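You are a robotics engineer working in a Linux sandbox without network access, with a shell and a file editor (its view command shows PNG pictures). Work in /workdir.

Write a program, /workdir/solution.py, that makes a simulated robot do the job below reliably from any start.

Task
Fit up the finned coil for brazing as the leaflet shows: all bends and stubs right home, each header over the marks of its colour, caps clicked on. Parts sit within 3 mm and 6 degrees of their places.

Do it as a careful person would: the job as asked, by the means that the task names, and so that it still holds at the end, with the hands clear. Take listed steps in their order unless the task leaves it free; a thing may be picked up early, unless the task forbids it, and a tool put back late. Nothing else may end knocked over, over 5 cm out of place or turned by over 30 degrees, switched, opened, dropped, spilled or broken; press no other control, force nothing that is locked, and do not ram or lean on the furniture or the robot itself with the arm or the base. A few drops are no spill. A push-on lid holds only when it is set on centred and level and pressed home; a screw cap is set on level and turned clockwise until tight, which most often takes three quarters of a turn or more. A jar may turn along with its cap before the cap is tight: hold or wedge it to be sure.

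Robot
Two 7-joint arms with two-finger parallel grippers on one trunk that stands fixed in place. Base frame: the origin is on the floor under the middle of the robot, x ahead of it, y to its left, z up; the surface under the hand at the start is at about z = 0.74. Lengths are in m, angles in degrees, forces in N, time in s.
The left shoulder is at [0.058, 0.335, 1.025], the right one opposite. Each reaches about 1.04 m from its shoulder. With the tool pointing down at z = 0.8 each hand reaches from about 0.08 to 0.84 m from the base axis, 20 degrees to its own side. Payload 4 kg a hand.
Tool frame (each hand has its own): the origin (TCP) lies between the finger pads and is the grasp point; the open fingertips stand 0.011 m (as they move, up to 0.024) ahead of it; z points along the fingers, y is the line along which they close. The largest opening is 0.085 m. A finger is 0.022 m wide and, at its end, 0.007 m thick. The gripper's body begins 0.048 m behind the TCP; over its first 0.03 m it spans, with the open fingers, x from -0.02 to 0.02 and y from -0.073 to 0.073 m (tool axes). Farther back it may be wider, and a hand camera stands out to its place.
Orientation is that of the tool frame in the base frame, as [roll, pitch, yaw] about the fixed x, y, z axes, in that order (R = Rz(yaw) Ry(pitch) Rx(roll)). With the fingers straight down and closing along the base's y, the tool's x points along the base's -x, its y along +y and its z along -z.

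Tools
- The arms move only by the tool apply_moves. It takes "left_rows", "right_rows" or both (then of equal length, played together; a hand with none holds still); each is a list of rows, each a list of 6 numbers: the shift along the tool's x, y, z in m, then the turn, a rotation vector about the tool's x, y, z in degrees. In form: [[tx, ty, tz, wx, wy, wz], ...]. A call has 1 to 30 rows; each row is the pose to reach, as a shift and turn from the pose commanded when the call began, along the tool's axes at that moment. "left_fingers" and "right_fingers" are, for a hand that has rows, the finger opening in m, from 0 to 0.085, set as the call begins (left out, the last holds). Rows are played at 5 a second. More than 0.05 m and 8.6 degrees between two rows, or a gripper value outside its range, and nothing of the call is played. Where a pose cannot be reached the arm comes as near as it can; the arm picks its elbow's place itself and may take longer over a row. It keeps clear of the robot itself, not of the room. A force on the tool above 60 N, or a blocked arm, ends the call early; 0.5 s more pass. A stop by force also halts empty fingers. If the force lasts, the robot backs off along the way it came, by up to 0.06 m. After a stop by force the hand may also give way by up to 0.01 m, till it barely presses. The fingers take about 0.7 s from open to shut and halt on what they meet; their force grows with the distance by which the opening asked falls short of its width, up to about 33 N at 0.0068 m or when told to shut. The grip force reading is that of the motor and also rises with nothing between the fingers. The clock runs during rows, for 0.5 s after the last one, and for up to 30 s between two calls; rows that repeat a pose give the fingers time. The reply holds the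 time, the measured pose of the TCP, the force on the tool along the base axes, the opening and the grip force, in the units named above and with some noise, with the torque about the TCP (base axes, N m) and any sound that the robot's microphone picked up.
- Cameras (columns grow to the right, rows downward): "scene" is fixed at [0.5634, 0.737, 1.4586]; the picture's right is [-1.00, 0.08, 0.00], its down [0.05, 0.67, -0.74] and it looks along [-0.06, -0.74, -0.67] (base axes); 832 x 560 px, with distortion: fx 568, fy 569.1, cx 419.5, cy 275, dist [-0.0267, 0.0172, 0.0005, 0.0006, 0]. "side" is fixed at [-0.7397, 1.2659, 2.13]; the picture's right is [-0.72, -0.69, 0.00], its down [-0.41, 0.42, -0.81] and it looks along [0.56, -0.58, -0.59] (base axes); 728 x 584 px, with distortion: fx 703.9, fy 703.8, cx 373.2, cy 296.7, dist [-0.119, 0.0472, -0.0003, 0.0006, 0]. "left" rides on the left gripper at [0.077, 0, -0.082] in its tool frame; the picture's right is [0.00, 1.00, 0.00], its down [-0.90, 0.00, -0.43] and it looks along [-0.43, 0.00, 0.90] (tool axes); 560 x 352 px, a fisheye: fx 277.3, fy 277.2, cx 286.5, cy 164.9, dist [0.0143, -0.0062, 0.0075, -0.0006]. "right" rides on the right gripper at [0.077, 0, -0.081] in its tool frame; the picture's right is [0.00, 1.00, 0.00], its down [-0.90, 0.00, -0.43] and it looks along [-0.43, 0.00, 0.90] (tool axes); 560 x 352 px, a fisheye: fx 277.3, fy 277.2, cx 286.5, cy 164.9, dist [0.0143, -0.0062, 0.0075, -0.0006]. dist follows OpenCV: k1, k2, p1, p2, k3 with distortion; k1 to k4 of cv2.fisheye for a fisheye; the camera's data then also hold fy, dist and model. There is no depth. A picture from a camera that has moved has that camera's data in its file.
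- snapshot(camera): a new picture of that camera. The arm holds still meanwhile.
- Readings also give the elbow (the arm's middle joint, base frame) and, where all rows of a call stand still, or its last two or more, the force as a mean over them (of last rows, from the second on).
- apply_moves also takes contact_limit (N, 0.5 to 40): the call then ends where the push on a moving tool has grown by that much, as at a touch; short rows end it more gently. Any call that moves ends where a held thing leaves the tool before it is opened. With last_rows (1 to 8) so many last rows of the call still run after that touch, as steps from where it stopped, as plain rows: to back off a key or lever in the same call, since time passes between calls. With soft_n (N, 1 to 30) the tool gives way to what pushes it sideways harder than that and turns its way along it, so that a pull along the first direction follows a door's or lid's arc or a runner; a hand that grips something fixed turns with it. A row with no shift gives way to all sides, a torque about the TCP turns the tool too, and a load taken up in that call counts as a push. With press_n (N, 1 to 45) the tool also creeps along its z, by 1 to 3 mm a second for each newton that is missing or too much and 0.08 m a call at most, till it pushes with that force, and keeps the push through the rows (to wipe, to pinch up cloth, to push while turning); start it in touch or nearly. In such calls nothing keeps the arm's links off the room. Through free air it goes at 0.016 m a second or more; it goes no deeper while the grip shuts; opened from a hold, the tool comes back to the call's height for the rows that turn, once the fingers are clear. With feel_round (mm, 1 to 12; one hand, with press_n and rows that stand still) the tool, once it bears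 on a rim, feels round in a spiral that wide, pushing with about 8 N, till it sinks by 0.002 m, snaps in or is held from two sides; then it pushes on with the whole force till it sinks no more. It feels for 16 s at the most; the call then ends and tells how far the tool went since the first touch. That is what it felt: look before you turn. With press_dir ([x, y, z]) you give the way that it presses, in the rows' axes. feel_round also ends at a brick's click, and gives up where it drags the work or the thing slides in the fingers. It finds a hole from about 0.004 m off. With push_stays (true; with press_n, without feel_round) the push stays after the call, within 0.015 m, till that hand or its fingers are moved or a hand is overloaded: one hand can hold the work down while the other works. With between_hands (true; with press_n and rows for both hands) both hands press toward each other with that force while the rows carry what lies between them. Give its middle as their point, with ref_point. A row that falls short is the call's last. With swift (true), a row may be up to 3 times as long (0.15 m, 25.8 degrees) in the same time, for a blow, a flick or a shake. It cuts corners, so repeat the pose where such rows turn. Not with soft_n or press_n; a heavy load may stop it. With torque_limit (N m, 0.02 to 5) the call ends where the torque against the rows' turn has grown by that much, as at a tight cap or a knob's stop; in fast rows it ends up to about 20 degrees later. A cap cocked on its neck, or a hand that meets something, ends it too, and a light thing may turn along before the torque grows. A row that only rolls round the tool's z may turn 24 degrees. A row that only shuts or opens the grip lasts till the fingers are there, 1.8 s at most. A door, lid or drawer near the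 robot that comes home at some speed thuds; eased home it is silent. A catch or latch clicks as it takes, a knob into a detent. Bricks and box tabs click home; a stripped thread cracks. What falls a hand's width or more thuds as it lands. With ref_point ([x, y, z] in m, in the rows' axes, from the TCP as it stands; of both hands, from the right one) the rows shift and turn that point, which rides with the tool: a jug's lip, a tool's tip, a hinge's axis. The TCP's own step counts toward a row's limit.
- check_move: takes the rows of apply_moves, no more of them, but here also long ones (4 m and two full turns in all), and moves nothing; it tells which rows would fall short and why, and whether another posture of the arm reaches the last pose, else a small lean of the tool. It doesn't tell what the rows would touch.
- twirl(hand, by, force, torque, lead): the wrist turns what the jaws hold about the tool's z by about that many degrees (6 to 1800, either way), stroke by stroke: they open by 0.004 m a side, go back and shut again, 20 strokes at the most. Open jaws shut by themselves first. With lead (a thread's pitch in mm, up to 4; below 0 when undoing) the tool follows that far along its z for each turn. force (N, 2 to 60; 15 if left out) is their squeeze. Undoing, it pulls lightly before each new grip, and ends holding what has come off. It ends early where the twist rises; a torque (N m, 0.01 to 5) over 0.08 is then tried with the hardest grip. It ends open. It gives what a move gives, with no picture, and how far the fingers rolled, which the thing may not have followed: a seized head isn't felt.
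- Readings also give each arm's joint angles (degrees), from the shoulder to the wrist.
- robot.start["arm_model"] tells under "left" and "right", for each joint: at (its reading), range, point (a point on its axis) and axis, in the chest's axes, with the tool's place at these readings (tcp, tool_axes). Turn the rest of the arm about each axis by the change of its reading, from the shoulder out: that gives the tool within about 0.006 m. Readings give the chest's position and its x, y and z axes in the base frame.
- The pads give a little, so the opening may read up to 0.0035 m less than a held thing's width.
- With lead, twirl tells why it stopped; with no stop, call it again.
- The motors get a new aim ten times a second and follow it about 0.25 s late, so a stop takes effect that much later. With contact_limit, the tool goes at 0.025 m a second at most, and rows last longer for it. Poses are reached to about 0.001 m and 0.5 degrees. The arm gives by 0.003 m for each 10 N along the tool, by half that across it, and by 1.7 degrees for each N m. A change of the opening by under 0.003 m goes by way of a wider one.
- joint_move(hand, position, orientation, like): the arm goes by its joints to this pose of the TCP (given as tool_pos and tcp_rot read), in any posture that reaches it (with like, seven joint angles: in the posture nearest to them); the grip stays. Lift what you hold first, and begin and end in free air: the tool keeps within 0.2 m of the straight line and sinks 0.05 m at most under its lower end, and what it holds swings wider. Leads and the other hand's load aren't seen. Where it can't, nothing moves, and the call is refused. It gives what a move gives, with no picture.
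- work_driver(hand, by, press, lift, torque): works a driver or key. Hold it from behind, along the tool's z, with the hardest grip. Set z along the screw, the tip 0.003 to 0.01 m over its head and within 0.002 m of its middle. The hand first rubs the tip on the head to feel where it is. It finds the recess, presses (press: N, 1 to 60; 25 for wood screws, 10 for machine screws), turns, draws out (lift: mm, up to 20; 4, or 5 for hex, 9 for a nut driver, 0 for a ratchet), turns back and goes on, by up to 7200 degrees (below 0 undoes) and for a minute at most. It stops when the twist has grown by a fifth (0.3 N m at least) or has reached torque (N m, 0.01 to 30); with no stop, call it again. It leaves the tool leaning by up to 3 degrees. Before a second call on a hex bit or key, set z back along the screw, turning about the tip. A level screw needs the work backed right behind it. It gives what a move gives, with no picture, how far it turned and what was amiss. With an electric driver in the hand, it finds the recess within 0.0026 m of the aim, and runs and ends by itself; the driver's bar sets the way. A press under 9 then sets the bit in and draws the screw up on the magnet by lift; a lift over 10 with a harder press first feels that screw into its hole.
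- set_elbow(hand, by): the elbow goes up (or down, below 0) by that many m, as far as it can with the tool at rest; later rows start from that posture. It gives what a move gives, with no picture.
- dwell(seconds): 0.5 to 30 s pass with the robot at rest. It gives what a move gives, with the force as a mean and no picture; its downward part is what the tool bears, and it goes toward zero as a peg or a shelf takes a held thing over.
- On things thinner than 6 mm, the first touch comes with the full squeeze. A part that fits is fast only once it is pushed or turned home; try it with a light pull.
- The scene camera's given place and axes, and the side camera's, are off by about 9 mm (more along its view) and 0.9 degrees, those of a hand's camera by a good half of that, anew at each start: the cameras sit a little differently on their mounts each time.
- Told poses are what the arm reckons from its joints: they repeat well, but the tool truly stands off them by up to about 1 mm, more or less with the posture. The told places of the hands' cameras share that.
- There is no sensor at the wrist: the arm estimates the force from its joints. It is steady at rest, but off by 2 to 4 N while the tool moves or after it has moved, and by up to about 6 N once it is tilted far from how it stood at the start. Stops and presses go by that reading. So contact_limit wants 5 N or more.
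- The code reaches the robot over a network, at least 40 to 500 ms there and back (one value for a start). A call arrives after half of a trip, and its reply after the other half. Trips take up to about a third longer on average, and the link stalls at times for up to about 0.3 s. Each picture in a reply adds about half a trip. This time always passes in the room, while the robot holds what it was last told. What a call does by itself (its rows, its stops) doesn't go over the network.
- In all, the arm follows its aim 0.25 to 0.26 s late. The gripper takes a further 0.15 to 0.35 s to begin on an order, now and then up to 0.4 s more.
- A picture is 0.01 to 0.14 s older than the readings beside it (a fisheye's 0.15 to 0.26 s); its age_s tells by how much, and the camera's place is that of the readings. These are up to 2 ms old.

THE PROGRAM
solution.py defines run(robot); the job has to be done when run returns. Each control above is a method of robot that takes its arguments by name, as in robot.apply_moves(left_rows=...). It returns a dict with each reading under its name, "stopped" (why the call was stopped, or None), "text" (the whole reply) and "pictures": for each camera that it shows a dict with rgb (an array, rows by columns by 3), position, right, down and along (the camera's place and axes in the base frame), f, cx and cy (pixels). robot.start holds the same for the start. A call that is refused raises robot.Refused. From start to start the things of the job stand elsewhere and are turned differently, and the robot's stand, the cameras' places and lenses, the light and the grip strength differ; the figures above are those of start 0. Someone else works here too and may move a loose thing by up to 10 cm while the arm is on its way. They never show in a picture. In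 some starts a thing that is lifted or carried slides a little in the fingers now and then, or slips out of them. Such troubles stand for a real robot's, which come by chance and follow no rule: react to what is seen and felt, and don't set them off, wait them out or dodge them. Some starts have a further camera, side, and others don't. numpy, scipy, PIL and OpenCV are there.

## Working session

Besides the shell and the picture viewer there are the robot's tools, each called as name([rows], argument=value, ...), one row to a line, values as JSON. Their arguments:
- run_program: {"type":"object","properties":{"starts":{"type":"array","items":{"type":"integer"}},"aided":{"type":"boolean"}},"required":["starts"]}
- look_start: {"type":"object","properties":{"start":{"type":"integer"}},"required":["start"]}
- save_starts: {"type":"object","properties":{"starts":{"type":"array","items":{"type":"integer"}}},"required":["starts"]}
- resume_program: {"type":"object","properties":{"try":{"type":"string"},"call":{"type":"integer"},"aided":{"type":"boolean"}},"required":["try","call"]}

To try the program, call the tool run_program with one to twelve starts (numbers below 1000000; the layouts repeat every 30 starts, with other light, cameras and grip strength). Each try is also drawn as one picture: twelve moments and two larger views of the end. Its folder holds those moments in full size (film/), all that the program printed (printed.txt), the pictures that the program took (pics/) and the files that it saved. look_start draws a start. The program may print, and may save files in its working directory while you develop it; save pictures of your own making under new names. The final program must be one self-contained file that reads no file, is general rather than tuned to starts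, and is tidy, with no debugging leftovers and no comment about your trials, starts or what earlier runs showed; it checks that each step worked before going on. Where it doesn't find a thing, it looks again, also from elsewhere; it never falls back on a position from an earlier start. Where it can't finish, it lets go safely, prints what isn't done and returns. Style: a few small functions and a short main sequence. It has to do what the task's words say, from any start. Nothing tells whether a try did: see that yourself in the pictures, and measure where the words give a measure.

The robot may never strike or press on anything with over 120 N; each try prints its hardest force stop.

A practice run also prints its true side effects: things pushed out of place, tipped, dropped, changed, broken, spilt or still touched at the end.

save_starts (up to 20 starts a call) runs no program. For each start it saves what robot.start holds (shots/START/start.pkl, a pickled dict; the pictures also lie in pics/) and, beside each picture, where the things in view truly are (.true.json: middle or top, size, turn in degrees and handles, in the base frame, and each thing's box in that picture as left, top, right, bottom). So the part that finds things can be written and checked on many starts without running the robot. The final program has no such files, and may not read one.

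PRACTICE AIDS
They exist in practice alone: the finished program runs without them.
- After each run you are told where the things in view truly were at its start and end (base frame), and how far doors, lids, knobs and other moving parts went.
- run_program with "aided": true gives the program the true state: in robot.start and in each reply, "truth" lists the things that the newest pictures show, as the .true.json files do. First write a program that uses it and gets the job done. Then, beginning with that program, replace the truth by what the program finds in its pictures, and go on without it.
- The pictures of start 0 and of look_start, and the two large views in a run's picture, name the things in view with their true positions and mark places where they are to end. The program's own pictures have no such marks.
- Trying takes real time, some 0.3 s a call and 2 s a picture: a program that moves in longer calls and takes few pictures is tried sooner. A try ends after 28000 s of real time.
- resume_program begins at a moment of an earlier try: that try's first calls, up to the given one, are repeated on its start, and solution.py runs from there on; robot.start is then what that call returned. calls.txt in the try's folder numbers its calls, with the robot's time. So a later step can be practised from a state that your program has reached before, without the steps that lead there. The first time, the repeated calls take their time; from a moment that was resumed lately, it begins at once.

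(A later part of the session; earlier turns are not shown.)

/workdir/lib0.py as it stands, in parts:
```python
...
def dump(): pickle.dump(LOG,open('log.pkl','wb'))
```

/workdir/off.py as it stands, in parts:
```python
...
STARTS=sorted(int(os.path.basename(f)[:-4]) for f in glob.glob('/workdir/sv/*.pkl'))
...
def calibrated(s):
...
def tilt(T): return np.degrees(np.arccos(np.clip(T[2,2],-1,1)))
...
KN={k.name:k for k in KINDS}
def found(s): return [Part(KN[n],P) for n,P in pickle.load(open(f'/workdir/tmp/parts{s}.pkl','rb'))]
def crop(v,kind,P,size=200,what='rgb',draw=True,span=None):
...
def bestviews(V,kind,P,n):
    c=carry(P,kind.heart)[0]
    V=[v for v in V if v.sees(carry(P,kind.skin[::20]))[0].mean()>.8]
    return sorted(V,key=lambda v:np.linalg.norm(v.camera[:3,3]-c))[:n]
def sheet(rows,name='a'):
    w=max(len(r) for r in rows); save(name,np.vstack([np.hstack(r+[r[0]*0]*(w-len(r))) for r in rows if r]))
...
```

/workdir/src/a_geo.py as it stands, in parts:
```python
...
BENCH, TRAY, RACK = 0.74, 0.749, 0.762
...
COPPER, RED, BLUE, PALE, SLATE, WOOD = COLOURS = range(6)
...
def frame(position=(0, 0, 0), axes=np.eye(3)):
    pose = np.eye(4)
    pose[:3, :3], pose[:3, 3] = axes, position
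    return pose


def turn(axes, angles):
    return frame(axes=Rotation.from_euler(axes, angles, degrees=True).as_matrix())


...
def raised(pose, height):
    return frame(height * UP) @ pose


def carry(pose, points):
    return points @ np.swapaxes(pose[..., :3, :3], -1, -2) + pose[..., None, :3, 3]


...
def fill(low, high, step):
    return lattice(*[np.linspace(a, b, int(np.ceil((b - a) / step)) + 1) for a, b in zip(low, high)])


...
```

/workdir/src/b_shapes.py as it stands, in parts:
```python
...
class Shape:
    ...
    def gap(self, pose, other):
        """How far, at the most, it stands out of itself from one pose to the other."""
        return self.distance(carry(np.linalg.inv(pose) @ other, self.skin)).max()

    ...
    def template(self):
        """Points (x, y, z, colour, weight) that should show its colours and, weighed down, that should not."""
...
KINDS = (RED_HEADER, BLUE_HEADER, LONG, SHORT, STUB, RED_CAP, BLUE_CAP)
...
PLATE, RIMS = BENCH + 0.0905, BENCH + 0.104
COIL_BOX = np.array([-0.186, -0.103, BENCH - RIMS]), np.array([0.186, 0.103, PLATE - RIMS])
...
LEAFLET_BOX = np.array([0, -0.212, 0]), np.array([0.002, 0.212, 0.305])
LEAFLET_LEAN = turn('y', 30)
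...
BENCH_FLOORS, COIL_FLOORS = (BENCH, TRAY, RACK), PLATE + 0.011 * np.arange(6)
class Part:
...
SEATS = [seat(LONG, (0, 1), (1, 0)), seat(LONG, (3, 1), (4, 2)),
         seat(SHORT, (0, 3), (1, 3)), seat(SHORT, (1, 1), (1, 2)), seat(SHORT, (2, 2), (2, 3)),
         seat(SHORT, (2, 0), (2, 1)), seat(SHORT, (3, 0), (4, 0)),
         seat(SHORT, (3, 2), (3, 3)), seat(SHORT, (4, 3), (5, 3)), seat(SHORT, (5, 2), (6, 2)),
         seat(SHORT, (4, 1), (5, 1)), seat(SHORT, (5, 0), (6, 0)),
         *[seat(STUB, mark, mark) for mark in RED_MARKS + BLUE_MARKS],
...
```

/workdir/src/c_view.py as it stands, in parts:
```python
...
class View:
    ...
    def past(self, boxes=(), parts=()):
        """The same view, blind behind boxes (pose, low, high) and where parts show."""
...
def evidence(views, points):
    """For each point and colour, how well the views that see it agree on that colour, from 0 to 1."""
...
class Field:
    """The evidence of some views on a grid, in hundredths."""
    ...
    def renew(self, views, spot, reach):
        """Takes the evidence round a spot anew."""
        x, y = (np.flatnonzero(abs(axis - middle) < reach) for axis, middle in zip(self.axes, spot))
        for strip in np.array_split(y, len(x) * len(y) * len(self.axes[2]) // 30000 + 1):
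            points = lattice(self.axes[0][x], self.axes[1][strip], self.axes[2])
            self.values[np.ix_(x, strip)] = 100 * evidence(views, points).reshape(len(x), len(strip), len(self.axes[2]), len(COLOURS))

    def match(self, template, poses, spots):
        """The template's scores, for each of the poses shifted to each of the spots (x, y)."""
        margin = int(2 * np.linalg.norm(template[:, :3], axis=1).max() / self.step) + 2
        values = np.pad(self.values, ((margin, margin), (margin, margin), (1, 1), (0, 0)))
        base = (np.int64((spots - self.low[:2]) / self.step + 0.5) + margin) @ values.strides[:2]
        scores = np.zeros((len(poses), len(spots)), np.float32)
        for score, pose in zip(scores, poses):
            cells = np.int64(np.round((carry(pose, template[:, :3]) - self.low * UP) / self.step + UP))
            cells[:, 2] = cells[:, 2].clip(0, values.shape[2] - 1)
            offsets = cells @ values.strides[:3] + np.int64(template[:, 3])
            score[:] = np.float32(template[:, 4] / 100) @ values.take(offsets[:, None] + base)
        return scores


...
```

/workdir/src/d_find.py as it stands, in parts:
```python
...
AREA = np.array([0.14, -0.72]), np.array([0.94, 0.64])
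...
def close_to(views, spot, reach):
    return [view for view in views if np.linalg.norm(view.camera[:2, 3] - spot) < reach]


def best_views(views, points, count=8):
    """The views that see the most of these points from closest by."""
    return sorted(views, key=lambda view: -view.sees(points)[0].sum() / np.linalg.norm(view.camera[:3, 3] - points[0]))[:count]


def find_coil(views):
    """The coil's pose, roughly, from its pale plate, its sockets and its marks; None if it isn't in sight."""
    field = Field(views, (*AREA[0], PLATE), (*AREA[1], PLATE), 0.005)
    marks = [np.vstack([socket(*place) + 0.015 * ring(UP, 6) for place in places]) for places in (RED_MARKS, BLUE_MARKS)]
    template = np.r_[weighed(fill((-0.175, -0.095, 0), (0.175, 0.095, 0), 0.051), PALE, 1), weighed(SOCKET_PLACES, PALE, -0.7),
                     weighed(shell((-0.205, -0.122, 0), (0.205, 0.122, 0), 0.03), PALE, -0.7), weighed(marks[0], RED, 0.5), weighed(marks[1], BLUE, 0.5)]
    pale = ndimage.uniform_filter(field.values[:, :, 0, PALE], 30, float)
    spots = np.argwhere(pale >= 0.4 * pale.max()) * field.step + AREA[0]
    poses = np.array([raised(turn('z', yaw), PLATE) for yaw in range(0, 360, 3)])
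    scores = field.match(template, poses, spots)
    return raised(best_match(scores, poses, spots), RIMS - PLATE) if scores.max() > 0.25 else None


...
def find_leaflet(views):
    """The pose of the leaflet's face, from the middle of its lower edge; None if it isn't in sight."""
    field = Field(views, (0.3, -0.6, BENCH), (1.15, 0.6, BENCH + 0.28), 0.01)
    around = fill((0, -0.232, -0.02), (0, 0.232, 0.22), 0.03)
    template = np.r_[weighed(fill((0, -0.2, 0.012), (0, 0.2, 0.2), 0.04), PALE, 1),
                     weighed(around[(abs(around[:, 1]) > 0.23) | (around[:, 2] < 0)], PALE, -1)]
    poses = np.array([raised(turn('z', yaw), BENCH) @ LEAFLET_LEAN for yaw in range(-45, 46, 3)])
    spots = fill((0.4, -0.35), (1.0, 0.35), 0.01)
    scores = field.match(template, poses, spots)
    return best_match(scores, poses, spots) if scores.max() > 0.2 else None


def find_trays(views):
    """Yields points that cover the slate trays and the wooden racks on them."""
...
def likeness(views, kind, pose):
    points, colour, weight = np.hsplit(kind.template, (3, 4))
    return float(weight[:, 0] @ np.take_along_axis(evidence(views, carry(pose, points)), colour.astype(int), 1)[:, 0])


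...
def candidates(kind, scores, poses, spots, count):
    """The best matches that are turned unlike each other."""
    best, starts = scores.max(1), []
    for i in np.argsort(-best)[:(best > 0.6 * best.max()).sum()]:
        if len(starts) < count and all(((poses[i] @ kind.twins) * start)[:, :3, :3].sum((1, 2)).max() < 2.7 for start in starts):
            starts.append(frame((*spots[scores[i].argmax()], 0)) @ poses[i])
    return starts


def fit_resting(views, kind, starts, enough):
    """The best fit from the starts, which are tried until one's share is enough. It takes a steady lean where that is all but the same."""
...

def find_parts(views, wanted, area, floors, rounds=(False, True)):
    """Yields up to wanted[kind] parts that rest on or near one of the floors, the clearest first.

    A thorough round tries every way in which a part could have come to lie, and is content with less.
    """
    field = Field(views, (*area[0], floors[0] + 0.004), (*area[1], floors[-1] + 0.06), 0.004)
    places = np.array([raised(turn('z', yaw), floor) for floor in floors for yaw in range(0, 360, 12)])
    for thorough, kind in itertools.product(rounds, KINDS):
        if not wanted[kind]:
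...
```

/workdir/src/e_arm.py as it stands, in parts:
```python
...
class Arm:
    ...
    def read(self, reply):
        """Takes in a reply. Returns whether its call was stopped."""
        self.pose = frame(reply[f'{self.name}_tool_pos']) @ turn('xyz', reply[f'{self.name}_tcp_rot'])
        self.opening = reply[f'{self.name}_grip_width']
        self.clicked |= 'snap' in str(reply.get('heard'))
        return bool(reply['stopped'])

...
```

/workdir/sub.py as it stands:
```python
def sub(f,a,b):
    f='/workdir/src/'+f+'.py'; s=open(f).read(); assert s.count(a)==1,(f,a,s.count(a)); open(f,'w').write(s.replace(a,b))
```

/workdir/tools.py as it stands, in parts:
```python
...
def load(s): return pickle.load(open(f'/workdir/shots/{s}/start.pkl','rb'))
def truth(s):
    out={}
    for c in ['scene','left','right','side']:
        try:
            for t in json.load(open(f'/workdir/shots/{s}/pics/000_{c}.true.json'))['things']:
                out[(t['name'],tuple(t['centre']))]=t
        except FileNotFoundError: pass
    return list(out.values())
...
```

```bash
cd /workdir; ls sv; cat > c5.py <<'E'
from off import *
from multiprocessing import Pool
def one(s):
    V,T,Lf=calibrated(s); sc=[(T,*COIL_BOX),(Lf,*LEAFLET_BOX)]
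    t0=time.time(); V=[v.past(sc) for v in V]
    F=list(find_parts(V,collections.Counter(x.kind for x in SEATS),AREA,BENCH_FLOORS)); tr=truth(s)
    t1=time.time(); G=list(find_trays([v.past(parts=F) for v in V]))
    o=f'{s} {t1-t0:.0f}s {time.time()-t1:.0f}s n={len(F)} trays={len(G)}'
    for p in F:
        k,P=p.kind,p.pose
        mid=carry(P,(k.skin.min(0)+k.skin.max(0))/2)[0]
        cand=[t for t in tr if t['name'].startswith(k.name)]
        t=min(cand,key=lambda t:np.linalg.norm(mid-t['centre'])) if cand else None
        e=np.linalg.norm(mid-t['centre']) if t else 1
        if (e<.003 and t['tilt']==0 or e>.02) and tilt(P)<1: continue
        o+=f' {k.name[:1]+k.name.split()[-1][:2]}(t{tilt(P):.0f} '+(f'T{t["tilt"]} e{e*1e3:.1f})' if e<.02 else f'z{P[2,3]:.3f})')
    pickle.dump([(p.kind.name,p.pose) for p in F],open(f'tmp/parts{s}.pkl','wb')); pickle.dump(G,open(f'tmp/trays{s}.pkl','wb'))
    return o
if __name__=='__main__':
    for o in Pool(2).imap(one,list(map(int,sys.argv[1:])) or STARTS): print(o,flush=True)
E
mkdir -p tmp/oldparts; cp tmp/parts*.pkl tmp/oldparts/; OMP_NUM_THREADS=1 OPENBLAS_NUM_THREADS=1 timeout 550 python c5.py 2>&1 | cut -c1-250
```

```text
0.pkl
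1.pkl
10.pkl
11.pkl
12.pkl
2.pkl
29.pkl
3.pkl
4.pkl
5.pkl
6.pkl
7.pkl
8.pkl
9.pkl
0 6s 0s n=20 trays=2 bhe(t6 z0.745) sbe(t3 T0 e1.4) sbe(t8 T0 e2.2) rca(t21 z0.740)
1 5s 0s n=20 trays=2 sbe(t11 T11 e0.3) sst(t90 T90 e1.9) sst(t90 T90 e1.7) rca(t19 z0.746)
2 5s 0s n=20 trays=2 sst(t95 z0.750) rca(t23 z0.743)
3 5s 0s n=20 trays=2 sst(t29 T31 e2.3) rca(t4 z0.740)
4 5s 0s n=20 trays=2 bca(t180 z0.776)
5 6s 0s n=20 trays=2 bhe(t5 z0.746) rca(t22 z0.742)
6 6s 0s n=20 trays=2 bhe(t6 z0.745) sbe(t11 T12 e1.3) rca(t29 z0.744)
7 7s 0s n=20 trays=2 sst(t0 T0 e3.3) sst(t90 T90 e1.1)
8 6s 0s n=20 trays=2 bhe(t6 z0.746) lbe(t7 T7 e1.3)
9 6s 0s n=20 trays=2 sst(t3 T0 e1.9) rca(t95 z0.750) bca(t95 z0.770)
10 8s 1s n=20 trays=2 lbe(t8 T7 e1.5) bca(t95 z0.769)
11 6s 1s n=20 trays=2 bhe(t7 z0.746) rca(t95 z0.750) bca(t95 z0.768)
12 7s 0s n=20 trays=2 bhe(t99 z0.759) sst(t96 T90 e2.3) sst(t90 z0.746) rca(t98 z0.751)
29 10s 0s n=20 trays=2 sst(t96 z0.753) sst(t0 T0 e3.6) bca(t7 z0.762) rca(t46 z0.764)
```

```bash
cd /workdir; cat > c27.py <<'E'
from off import *
for s in STARTS:
    old=[Part(KN[n],P) for n,P in pickle.load(open(f'tmp/oldparts/parts{s}.pkl','rb'))]; new=found(s); o=f'{s}:'
    for p in new:
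        q=min([q for q in old if q.kind is p.kind],key=lambda q:np.linalg.norm(q.spot-p.spot)); g=p.kind.gap(p.pose,q.pose)
        if g>.0015 or abs(tilt(p.pose)-tilt(q.pose))>2: o+=f' {p.kind.name}(new t{tilt(p.pose):.0f} old t{tilt(q.pose):.0f} gap {g*1e3:.1f})'
    print(o)
E
python c27.py
```

```text
0: short bend(new t3 old t0 gap 3.4) short bend(new t8 old t5 gap 8.7)
1: short bend(new t0 old t5 gap 3.3) short bend(new t11 old t0 gap 9.0) red cap(new t19 old t29 gap 1.9)
2: long bend(new t0 old t4 gap 3.4) stub(new t95 old t95 gap 2.0) stub(new t0 old t5 gap 3.4) red cap(new t23 old t0 gap 4.5)
3: red cap(new t4 old t20 gap 3.6)
4: stub(new t0 old t0 gap 1.5) blue cap(new t180 old t0 gap 1.6)
5: red cap(new t22 old t0 gap 3.8)
6: short bend(new t11 old t14 gap 2.2) red cap(new t29 old t16 gap 2.5)
7: blue header(new t0 old t0 gap 1.5) stub(new t90 old t84 gap 3.6) long bend(new t0 old t4 gap 4.9)
8:
9: short bend(new t0 old t0 gap 1.7) short bend(new t0 old t0 gap 1.7) stub(new t3 old t0 gap 3.3) red cap(new t95 old t90 gap 1.2) blue cap(new t95 old t0 gap 4.1)
10: short bend(new t0 old t10 gap 10.3) blue cap(new t95 old t0 gap 3.4)
11: short bend(new t0 old t0 gap 1.6) red cap(new t95 old t0 gap 3.8) blue cap(new t95 old t0 gap 4.4)
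12: long bend(new t0 old t8 gap 5.7) stub(new t0 old t0 gap 1.8) red cap(new t98 old t0 gap 4.1)
29: short bend(new t0 old t5 gap 3.2) short bend(new t0 old t0 gap 2.3) stub(new t96 old t81 gap 2.9) stub(new t0 old t0 gap 2.5) blue cap(new t7 old t0 gap 2.2) red cap(new t46 old t0 gap 6.0)
```

```bash
cd /workdir; cat > c28.py <<'E'
from off import *
rows=[]
for s in map(int,sys.argv[1:]):
    V,T,Lf=calibrated(s); sc=[(T,*COIL_BOX),(Lf,*LEAFLET_BOX)]; V=[v.past(sc) for v in V]; r=[]
    for p in found(s):
        if 'cap' in p.kind.name:
            c=[crop(v,p.kind,p.pose,size=150,span=5) for v in bestviews(V,p.kind,p.pose,4)]; c+=[c[0]*0]*(4-len(c)); cv2.putText(c[0],f'{s} t{tilt(p.pose):.0f}',(2,12),0,.45,(255,255,0),1); r+=c
    rows.append(r)
sheet(rows)
E
python c28.py 0 4 9 10 11 12 29
```

```text
(no output)
```

View /workdir/tmp/a.png

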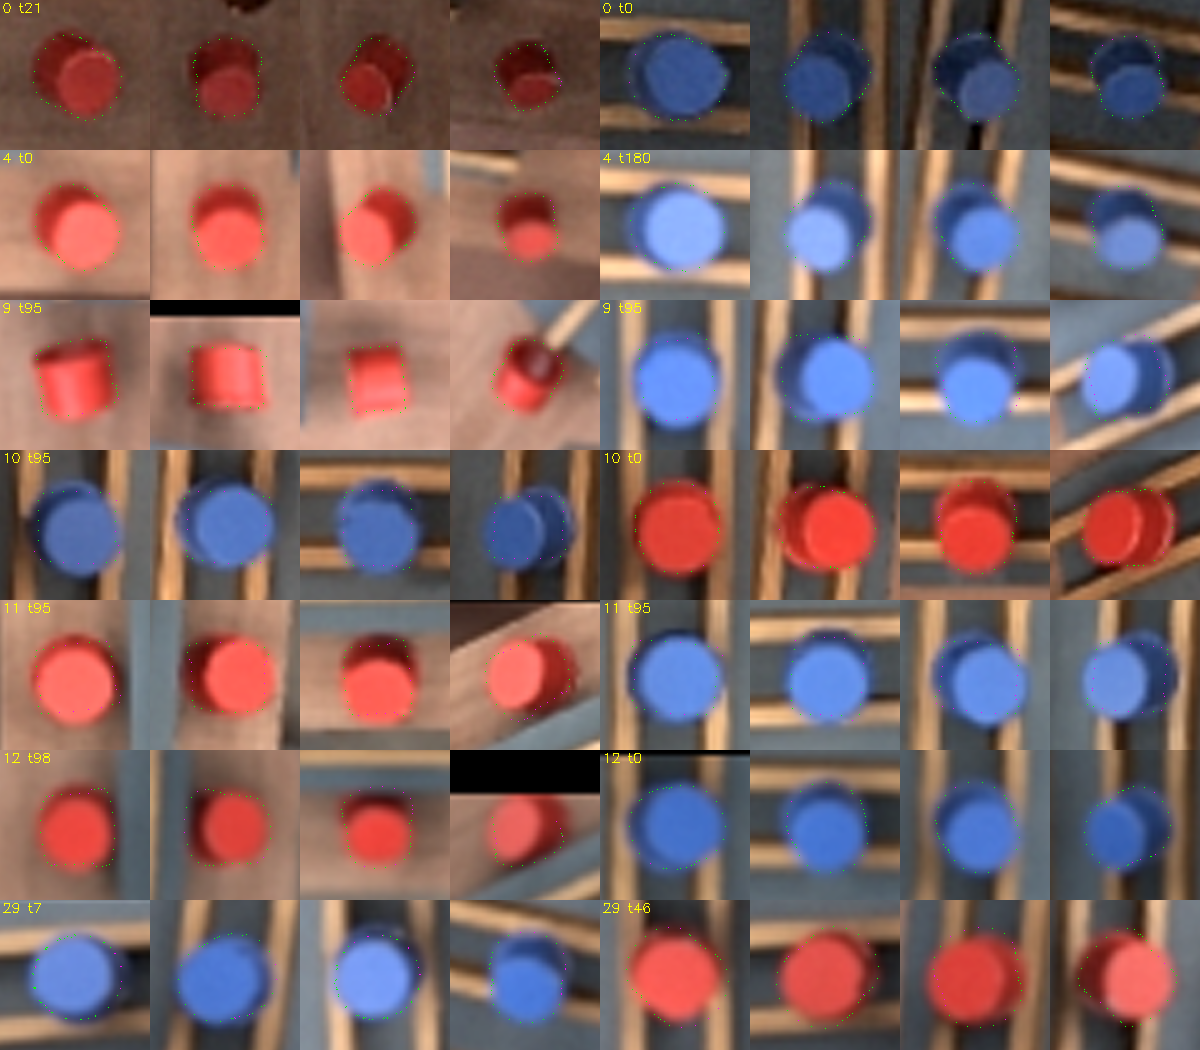

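```bash
cd /workdir; python - <<'E'
from sub import sub
import re
s=open('src/c_view.py').read()
a=s.index('    def match(self'); b=s.index('HUES =')
s=s[:a]+'''    def spots(self, colour, count):
        """Up to so many places of the grid, where the colour is clearest."""
        values = self.values[..., colour]
        return np.argwhere(values >= max(30, np.sort(values, None)[-count:][0])) * self.step + self.low

    def match(self, template, poses, spots):
        """The template's scores, for each of the poses shifted to each of the spots."""
        cells = np.int64(np.round(carry(poses, template[:, :3]) / self.step))
        margin = abs(cells).max((0, 1))
        values = np.pad(self.values, np.r_[margin, 0][:, None])
        bases = (np.int64((spots - self.low) / self.step + 0.5) + margin) @ values.strides[:3]
        offsets = cells @ values.strides[:3] + np.int64(template[:, 3])
        return np.array([np.float32(template[:, 4] / 100) @ values.take(row[:, None] + bases) for row in offsets])


def best_match(scores, poses, spots):
    pose, spot = np.unravel_index(scores.argmax(), scores.shape)
    return frame(spots[spot]) @ poses[pose]


'''+s[b:]
open('src/c_view.py','w').write(s)

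sub('d_find','''    pale = ndimage.uniform_filter(field.values[:, :, 0, PALE], 30, float)
    spots = np.argwhere(pale >= 0.4 * pale.max()) * field.step + AREA[0]
    poses = np.array([raised(turn('z', yaw), PLATE) for yaw in range(0, 360, 3)])
''','''    pale = ndimage.uniform_filter(field.values[..., PALE], (30, 30, 1), float)
    spots = np.argwhere(pale >= 0.4 * pale.max()) * field.step + field.low
    poses = np.array([turn('z', yaw) for yaw in range(0, 360, 3)])
''')
sub('d_find','''    poses = np.array([raised(turn('z', yaw), BENCH) @ LEAFLET_LEAN for yaw in range(-45, 46, 3)])
    spots = fill((0.4, -0.35), (1.0, 0.35), 0.01)
''','''    poses = np.array([turn('z', yaw) @ LEAFLET_LEAN for yaw in range(-45, 46, 3)])
    spots = fill((0.4, -0.35, BENCH), (1.0, 0.35, BENCH), 0.01)
''')
sub('d_find',"starts.append(frame((*spots[scores[i].argmax()], 0)) @ poses[i])","starts.append(frame(spots[scores[i].argmax()]) @ poses[i])")
s=open('src/d_find.py').read()
a=s.index('def find_parts(')
s=s[:a]+'''def find_parts(views, wanted, low, high, thorough):
    """Yields up to wanted[kind] parts from the room between two corners, the clearest first.

    A thorough search tries every way in which a part could have come to lie, and is content with less.
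    """
    field = Field(views, low, high, 0.004)
    for kind in filter(wanted.get, KINDS):
        ways = kind.tumbles if thorough else [turn('x', lean) for lean in (*kind.leans, 30, 60)]
        poses = np.array([turn('z', yaw) @ way @ frame(-kind.heart) for way in ways for yaw in range(0, 360, 12)])
        spots = field.spots(kind.colour, 4000 if thorough else 20000)
        scores, misses = field.match(kind.template, poses, spots), 0
        while wanted[kind] and misses < 4 and len(spots) and scores.max() > 0.15:
            spot = spots[scores.max(0).argmax()]
            distance = np.linalg.norm(spots - spot, axis=1)
            starts = candidates(kind, scores[:, distance < 0.02], poses, spots[distance < 0.02], 30 if thorough else 4)
            near = best_views(views, carry(starts[0], kind.cores[:, :3]))
            pose, share = fit_resting(near, kind, starts, 1 if thorough else 0.75)
            if share < (0.5 if thorough else 0.63) or likeness(near, kind, pose) < 0.15:
                scores[:, distance < 0.02], misses = 0, misses + 1
                continue
            wanted[kind] -= 1
            yield Part(kind, pose)
            if wanted.total():
                views = [view.past(parts=[Part(kind, pose)]) for view in views]
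                field.renew(close_to(views, spot[:2], 0.6), spot[:2], kind.size + 0.04)
                scores[:, distance < 0.11] = field.match(kind.template, poses, spots[distance < 0.11])
'''
open('src/d_find.py','w').write(s)
E
sed -i 's/AREA,BENCH_FLOORS))/(*AREA[0],BENCH+.004),(*AREA[1],PLATE),False))/' c5.py; OMP_NUM_THREADS=1 OPENBLAS_NUM_THREADS=1 timeout 550 python c5.py 2>&1 | cut -c1-250; python c27.py
```

```text
0 9s 1s n=16 trays=2 bhe(t6 z0.745) sbe(t5 T0 e1.6) sbe(t3 T0 e1.3)
1 9s 1s n=20 trays=2 sbe(t11 T11 e0.4) sst(t90 T90 e1.8) sst(t90 T90 e1.7) rca(t19 z0.746)
2 9s 1s n=20 trays=2 sst(t95 z0.750)
3 10s 1s n=20 trays=2 sst(t29 T31 e2.1)
4 9s 1s n=20 trays=2 bca(t180 z0.777)
5 10s 1s n=20 trays=2 bhe(t5 z0.746) bca(t180 z0.777)
6 9s 1s n=20 trays=2 bhe(t6 z0.746) sbe(t11 T12 e1.4) rca(t18 z0.744) bca(t95 z0.768)
7 9s 1s n=19 trays=2 sst(t0 T0 e3.4) sst(t90 T90 e1.1)
8 8s 1s n=20 trays=2 bhe(t6 z0.746) lbe(t7 T7 e1.3)
9 9s 0s n=20 trays=2 bca(t95 z0.770)
10 9s 1s n=20 trays=2 lbe(t8 T7 e1.4) rca(t56 z0.763) bca(t64 z0.766)
11 8s 1s n=20 trays=2 bhe(t7 z0.746)
12 9s 1s n=20 trays=2 bhe(t99 z0.759) sst(t96 T90 e2.4) sst(t90 z0.746)
29 11s 1s n=19 trays=2 sst(t0 T0 e4.1) sst(t96 z0.753) rca(t50 z0.766) bca(t8 z0.762)
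0: short bend(new t5 old t5 gap 7.2) short bend(new t3 old t0 gap 3.4) red cap(new t0 old t21 gap 3.9)
1: short bend(new t0 old t5 gap 3.3) short bend(new t11 old t0 gap 8.9) red cap(new t19 old t29 gap 2.0)
2: long bend(new t0 old t4 gap 3.4) stub(new t95 old t95 gap 2.1) stub(new t0 old t5 gap 3.7)
3: red cap(new t0 old t20 gap 3.6)
4: blue cap(new t180 old t0 gap 1.5)
5: blue cap(new t180 old t0 gap 1.3)
6: short bend(new t11 old t14 gap 2.0) blue cap(new t95 old t0 gap 4.4)
7: blue header(new t0 old t0 gap 1.6) stub(new t90 old t84 gap 3.4)
8:
9: short bend(new t0 old t0 gap 1.7) short bend(new t0 old t0 gap 1.5) short bend(new t0 old t0 gap 1.6) red cap(new t0 old t90 gap 3.6) blue cap(new t95 old t0 gap 4.1)
10: short bend(new t0 old t10 gap 10.3) red cap(new t56 old t0 gap 5.4) blue cap(new t64 old t0 gap 5.2)
11: short bend(new t0 old t0 gap 1.6)
12: long bend(new t0 old t8 gap 5.8) stub(new t0 old t0 gap 1.9) red cap(new t0 old t0 gap 2.2)
29: short bend(new t0 old t5 gap 3.3) short bend(new t0 old t0 gap 2.2) stub(new t0 old t0 gap 3.1) stub(new t96 old t81 gap 3.0) red cap(new t50 old t0 gap 6.9) blue cap(new t8 old t0 gap 2.0)
```

```bash
cd /workdir; cat > c29.py <<'E'
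from off import *
import off
_fr=fit_resting
def fr(views,kind,starts,enough):
    P,sh=_fr(views,kind,starts,enough); print(' ',kind.name,len(starts),'start',carry(starts[0],kind.heart)[0],f't{tilt(starts[0]):.0f} -> ',carry(P,kind.heart)[0],f't{tilt(P):.0f} share {sh:.2f} like {likeness(views,kind,P):.2f}', '' if sh>=.63 else 'MISS'); return P,sh
off.fit_resting=fr
for s in map(int,sys.argv[1:]):
    V,T,Lf=calibrated(s); sc=[(T,*COIL_BOX),(Lf,*LEAFLET_BOX)]; V=[v.past(sc) for v in V]; W=collections.Counter(x.kind for x in SEATS)
    F=list(find_parts(V,W,(*AREA[0],BENCH+.004),(*AREA[1],PLATE),False)); print(s,{k.name:n for k,n in W.items() if n})
    print([(n,carry(P,KN[n].heart)[0]) for n,P in pickle.load(open(f'tmp/oldparts/parts{s}.pkl','rb')) if min(np.linalg.norm(p.spot-Part(KN[n],P).spot) for p in F)>.012])
E
python c29.py 0 7 29
```

```text
  red header 4 start [ 0.612 -0.328  0.784] t0 ->  [ 0.611 -0.326  0.777] t0 share 0.85 like 0.46 
  blue header 4 start [ 0.704 -0.36   0.78 ] t0 ->  [ 0.701 -0.355  0.776] t6 share 0.77 like 0.19 
  long bend 3 start [ 0.488 -0.292  0.788] t0 ->  [ 0.488 -0.292  0.795] t0 share 0.76 like 0.67 
  long bend 2 start [ 0.432 -0.292  0.792] t0 ->  [ 0.43  -0.294  0.794] t0 share 0.76 like 0.65 
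  short bend 3 start [0.66  0.36  0.796] t0 ->  [0.661 0.362 0.795] t4 share 0.62 like 0.61 MISS
  short bend 3 start [0.66  0.268 0.796] t0 ->  [0.659 0.268 0.795] t5 share 0.66 like 0.62 
  short bend 3 start [0.66  0.36  0.796] t0 ->  [0.661 0.362 0.795] t4 share 0.63 like 0.61 MISS
  short bend 3 start [0.596 0.264 0.792] t0 ->  [0.597 0.261 0.795] t0 share 0.74 like 0.61 
  short bend 3 start [0.6   0.364 0.792] t0 ->  [0.599 0.361 0.795] t0 share 0.73 like 0.59 
  short bend 3 start [0.66  0.36  0.796] t0 ->  [0.661 0.362 0.795] t3 share 0.64 like 0.62 
  short bend 3 start [0.412 0.264 0.792] t0 ->  [0.411 0.263 0.796] t0 share 0.63 like 0.54 MISS
  short bend 3 start [0.536 0.268 0.796] t0 ->  [0.536 0.269 0.795] t0 share 0.75 like 0.56 
  short bend 3 start [0.476 0.264 0.792] t0 ->  [0.473 0.262 0.795] t0 share 0.75 like 0.54 
  short bend 3 start [0.412 0.264 0.792] t0 ->  [0.411 0.263 0.796] t0 share 0.63 like 0.54 MISS
  stub 1 start [ 0.396 -0.092  0.772] t0 ->  [ 0.395 -0.091  0.769] t0 share 0.90 like 0.85 
  stub 1 start [ 0.384 -0.412  0.772] t0 ->  [ 0.382 -0.415  0.769] t0 share 0.87 like 0.77 
  stub 2 start [ 0.82  -0.252  0.772] t0 ->  [ 0.822 -0.251  0.77 ] t0 share 0.97 like 0.72 
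  stub 1 start [ 0.668 -0.516  0.772] t0 ->  [ 0.667 -0.516  0.769] t0 share 0.94 like 0.62 
  red cap 4 start [ 0.388 -0.48   0.752] t0 ->  [ 0.388 -0.481  0.747] t0 share 0.94 like 0.67 
  blue cap 4 start [ 0.492 -0.388  0.768] t0 ->  [ 0.49  -0.393  0.767] t0 share 0.89 like 0.64 
0 {'short bend': 4}
[('short bend', array([0.412, 0.271, 0.795])), ('short bend', array([0.537, 0.369, 0.795])), ('short bend', array([0.475, 0.37 , 0.795])), ('short bend', array([0.413, 0.37 , 0.795]))]
  red header 4 start [ 0.6   -0.28   0.788] t0 ->  [ 0.603 -0.279  0.777] t0 share 0.72 like 0.50 
  blue header 4 start [ 0.664 -0.252  0.788] t0 ->  [ 0.666 -0.251  0.781] t0 share 0.78 like 0.31 
  long bend 2 start [ 0.424 -0.24   0.796] t0 ->  [ 0.422 -0.24   0.797] t0 share 0.65 like 0.66 
  long bend 2 start [ 0.48  -0.24   0.792] t0 ->  [ 0.48  -0.24   0.795] t0 share 0.59 like 0.68 MISS
  long bend 3 start [0.488 0.416 0.788] t0 ->  [0.488 0.417 0.779] t24 share 0.36 like 0.46 MISS
  long bend 3 start [0.424 0.416 0.788] t0 ->  [0.423 0.418 0.787] t3 share 0.35 like 0.50 MISS
  long bend 4 start [0.672 0.412 0.788] t0 ->  [0.672 0.413 0.791] t0 share 0.46 like 0.50 MISS
  short bend 2 start [0.424 0.316 0.792] t0 ->  [0.424 0.316 0.793] t0 share 0.75 like 0.72 
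  short bend 3 start [0.612 0.324 0.792] t0 ->  [0.61  0.323 0.794] t0 share 0.73 like 0.73 
  short bend 2 start [0.548 0.316 0.792] t0 ->  [0.548 0.315 0.794] t0 share 0.77 like 0.71 
  short bend 3 start [0.672 0.324 0.796] t0 ->  [0.672 0.323 0.794] t0 share 0.70 like 0.73 
  short bend 2 start [0.424 0.424 0.792] t0 ->  [0.424 0.423 0.794] t0 share 0.69 like 0.68 
  short bend 3 start [0.488 0.316 0.792] t0 ->  [0.486 0.315 0.794] t0 share 0.75 like 0.71 
  short bend 2 start [0.548 0.416 0.792] t0 ->  [0.548 0.415 0.794] t0 share 0.78 like 0.71 
  short bend 3 start [0.612 0.424 0.792] t0 ->  [0.61  0.423 0.794] t0 share 0.79 like 0.71 
  short bend 3 start [0.488 0.416 0.792] t0 ->  [0.486 0.415 0.793] t0 share 0.75 like 0.68 
  short bend 3 start [0.672 0.42  0.8  ] t0 ->  [0.672 0.422 0.794] t0 share 0.70 like 0.68 
  stub 1 start [ 0.372 -0.26   0.772] t0 ->  [ 0.372 -0.258  0.769] t0 share 0.83 like 0.82 
  stub 1 start [ 0.36  -0.364  0.772] t0 ->  [ 0.362 -0.363  0.771] t0 share 0.80 like 0.80 
  stub 4 start [ 0.736 -0.376  0.748] t90 ->  [ 0.735 -0.377  0.748] t90 share 0.87 like 0.64 
  stub 1 start [ 0.592 -0.444  0.772] t0 ->  [ 0.59  -0.444  0.77 ] t0 share 0.80 like 0.75 
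  red cap 4 start [ 0.392 -0.428  0.752] t0 ->  [ 0.389 -0.429  0.747] t0 share 0.83 like 0.73 
  blue cap 4 start [ 0.48  -0.34   0.764] t0 ->  [ 0.48  -0.343  0.768] t0 share 0.86 like 0.65 
7 {'long bend': 1}
[('long bend', array([ 0.48 , -0.238,  0.793]))]
  red header 4 start [ 0.676 -0.204  0.788] t0 ->  [ 0.674 -0.203  0.778] t0 share 0.75 like 0.47 
  blue header 4 start [ 0.8   -0.172  0.78 ] t0 ->  [ 0.802 -0.168  0.773] t0 share 0.75 like 0.22 
  long bend 1 start [ 0.476 -0.14   0.792] t0 ->  [ 0.475 -0.142  0.795] t0 share 0.63 like 0.74 MISS
  long bend 2 start [ 0.536 -0.14   0.792] t0 ->  [ 0.533 -0.142  0.796] t0 share 0.66 like 0.69 
  long bend 1 start [ 0.476 -0.14   0.792] t0 ->  [ 0.475 -0.142  0.795] t0 share 0.63 like 0.74 MISS
  long bend 3 start [0.476 0.416 0.788] t0 ->  [0.476 0.412 0.795] t5 share 0.48 like 0.42 MISS
  long bend 3 start [0.536 0.52  0.788] t0 ->  [0.534 0.525 0.786] t7 share 0.41 like 0.43 MISS
  short bend 2 start [ 0.476 -0.14   0.804] t0 ->  [ 0.475 -0.136  0.795] t0 share 0.54 like 0.62 MISS
  short bend 2 start [0.476 0.416 0.792] t0 ->  [0.475 0.416 0.795] t0 share 0.72 like 0.59 
  short bend 3 start [0.416 0.5   0.784] t0 ->  [0.414 0.502 0.787] t0 share 0.82 like 0.52 
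  short bend 2 start [0.6   0.42  0.792] t0 ->  [0.599 0.417 0.796] t0 share 0.72 like 0.58 
  short bend 2 start [0.724 0.42  0.792] t0 ->  [0.723 0.417 0.795] t0 share 0.67 like 0.54 
  short bend 2 start [0.66  0.424 0.796] t0 ->  [0.661 0.424 0.796] t0 share 0.63 like 0.58 
  short bend 3 start [ 0.476 -0.156  0.788] t0 ->  [ 0.475 -0.149  0.797] t6 share 0.45 like 0.58 MISS
  short bend 3 start [0.54  0.424 0.792] t0 ->  [0.537 0.423 0.796] t0 share 0.72 like 0.54 
  short bend 4 start [ 0.476 -0.124  0.792] t0 ->  [ 0.475 -0.129  0.795] t0 share 0.54 like 0.60 MISS
  short bend 2 start [0.536 0.528 0.788] t0 ->  [0.537 0.523 0.797] t0 share 0.67 like 0.49 
  short bend 2 start [0.66  0.524 0.792] t0 ->  [0.661 0.524 0.796] t0 share 0.63 like 0.52 
  short bend 3 start [0.724 0.516 0.792] t0 ->  [0.723 0.518 0.795] t0 share 0.67 like 0.48 
  short bend 3 start [0.6   0.524 0.788] t0 ->  [0.599 0.516 0.796] t0 share 0.68 like 0.47 
  stub 1 start [ 0.524 -0.328  0.772] t0 ->  [ 0.525 -0.329  0.77 ] t0 share 0.76 like 0.82 
  stub 1 start [ 0.568 -0.064  0.772] t0 ->  [ 0.566 -0.066  0.767] t0 share 0.67 like 0.81 
  stub 3 start [ 0.524 -0.044  0.748] t90 ->  [ 0.524 -0.044  0.75 ] t96 share 0.87 like 0.74 
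  stub 1 start [ 0.704 -0.4    0.772] t0 ->  [ 0.705 -0.399  0.77 ] t0 share 0.77 like 0.70 
  red cap 4 start [ 0.476 -0.244  0.768] t95 ->  [ 0.475 -0.243  0.77 ] t50 share 0.68 like 0.78 
  blue cap 4 start [ 0.532 -0.244  0.768] t95 ->  [ 0.533 -0.242  0.769] t8 share 0.79 like 0.77 
29 {'long bend': 1}
[('long bend', array([ 0.475, -0.141,  0.795]))]
```

```bash
cd /workdir; python - <<'E'
from sub import sub
sub('d_find',"if share < (0.5 if thorough else 0.63) or","if share < (0.5 if thorough else 0.56) or")
E
cat > c30.py <<'E'
from off import *
for s in STARTS:
    V,T,Lf=calibrated(s); sc=[(T,*COIL_BOX),(Lf,*LEAFLET_BOX)]; V=[v.past(sc) for v in V]; o=f'{s}:'
    for p in found(s):
        if 'header' in p.kind.name:
            k=p.kind; near=best_views(V,carry(p.pose,k.cores[:,:3])); t=k.template; e=np.take_along_axis(evidence(near,carry(p.pose,t[:,:3])),t[:,3:4].astype(int),1)[:,0]
            o+=f' {k.name} {likeness(near,k,p.pose):.2f} around {e[t[:,4]<0].mean():.2f} cu {e[(t[:,4]>0)&(t[:,3]==0)].mean():.2f} band {e[(t[:,3]>0)].mean():.2f} |'
    print(o)
E
python c30.py
```

```text
0: red header 0.46 around 0.12 cu 0.74 band 0.37 | blue header 0.19 around 0.17 cu 0.57 band 0.07 |
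1: red header 0.45 around 0.08 cu 0.66 band 0.36 | blue header 0.41 around 0.07 cu 0.58 band 0.36 |
2: red header 0.40 around 0.09 cu 0.62 band 0.33 | blue header 0.26 around 0.11 cu 0.52 band 0.18 |
3: red header 0.42 around 0.12 cu 0.74 band 0.30 | blue header 0.25 around 0.16 cu 0.62 band 0.13 |
4: red header 0.41 around 0.09 cu 0.64 band 0.33 | blue header 0.36 around 0.07 cu 0.58 band 0.23 |
5: red header 0.44 around 0.11 cu 0.74 band 0.33 | blue header 0.25 around 0.17 cu 0.62 band 0.15 |
6: red header 0.47 around 0.11 cu 0.75 band 0.36 | blue header 0.23 around 0.16 cu 0.59 band 0.13 |
7: red header 0.50 around 0.09 cu 0.69 band 0.46 | blue header 0.31 around 0.11 cu 0.58 band 0.23 |
8: red header 0.53 around 0.08 cu 0.76 band 0.43 | blue header 0.37 around 0.13 cu 0.64 band 0.31 |
9: red header 0.46 around 0.07 cu 0.62 band 0.41 | blue header 0.26 around 0.18 cu 0.62 band 0.20 |
10: red header 0.55 around 0.09 cu 0.64 band 0.61 | blue header 0.27 around 0.16 cu 0.58 band 0.21 |
11: red header 0.49 around 0.07 cu 0.68 band 0.40 | blue header 0.42 around 0.10 cu 0.63 band 0.36 |
12: red header 0.52 around 0.10 cu 0.75 band 0.46 | blue header 0.38 around 0.05 cu 0.64 band 0.19 |
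29: red header 0.47 around 0.07 cu 0.68 band 0.37 | blue header 0.23 around 0.15 cu 0.59 band 0.11 |
```

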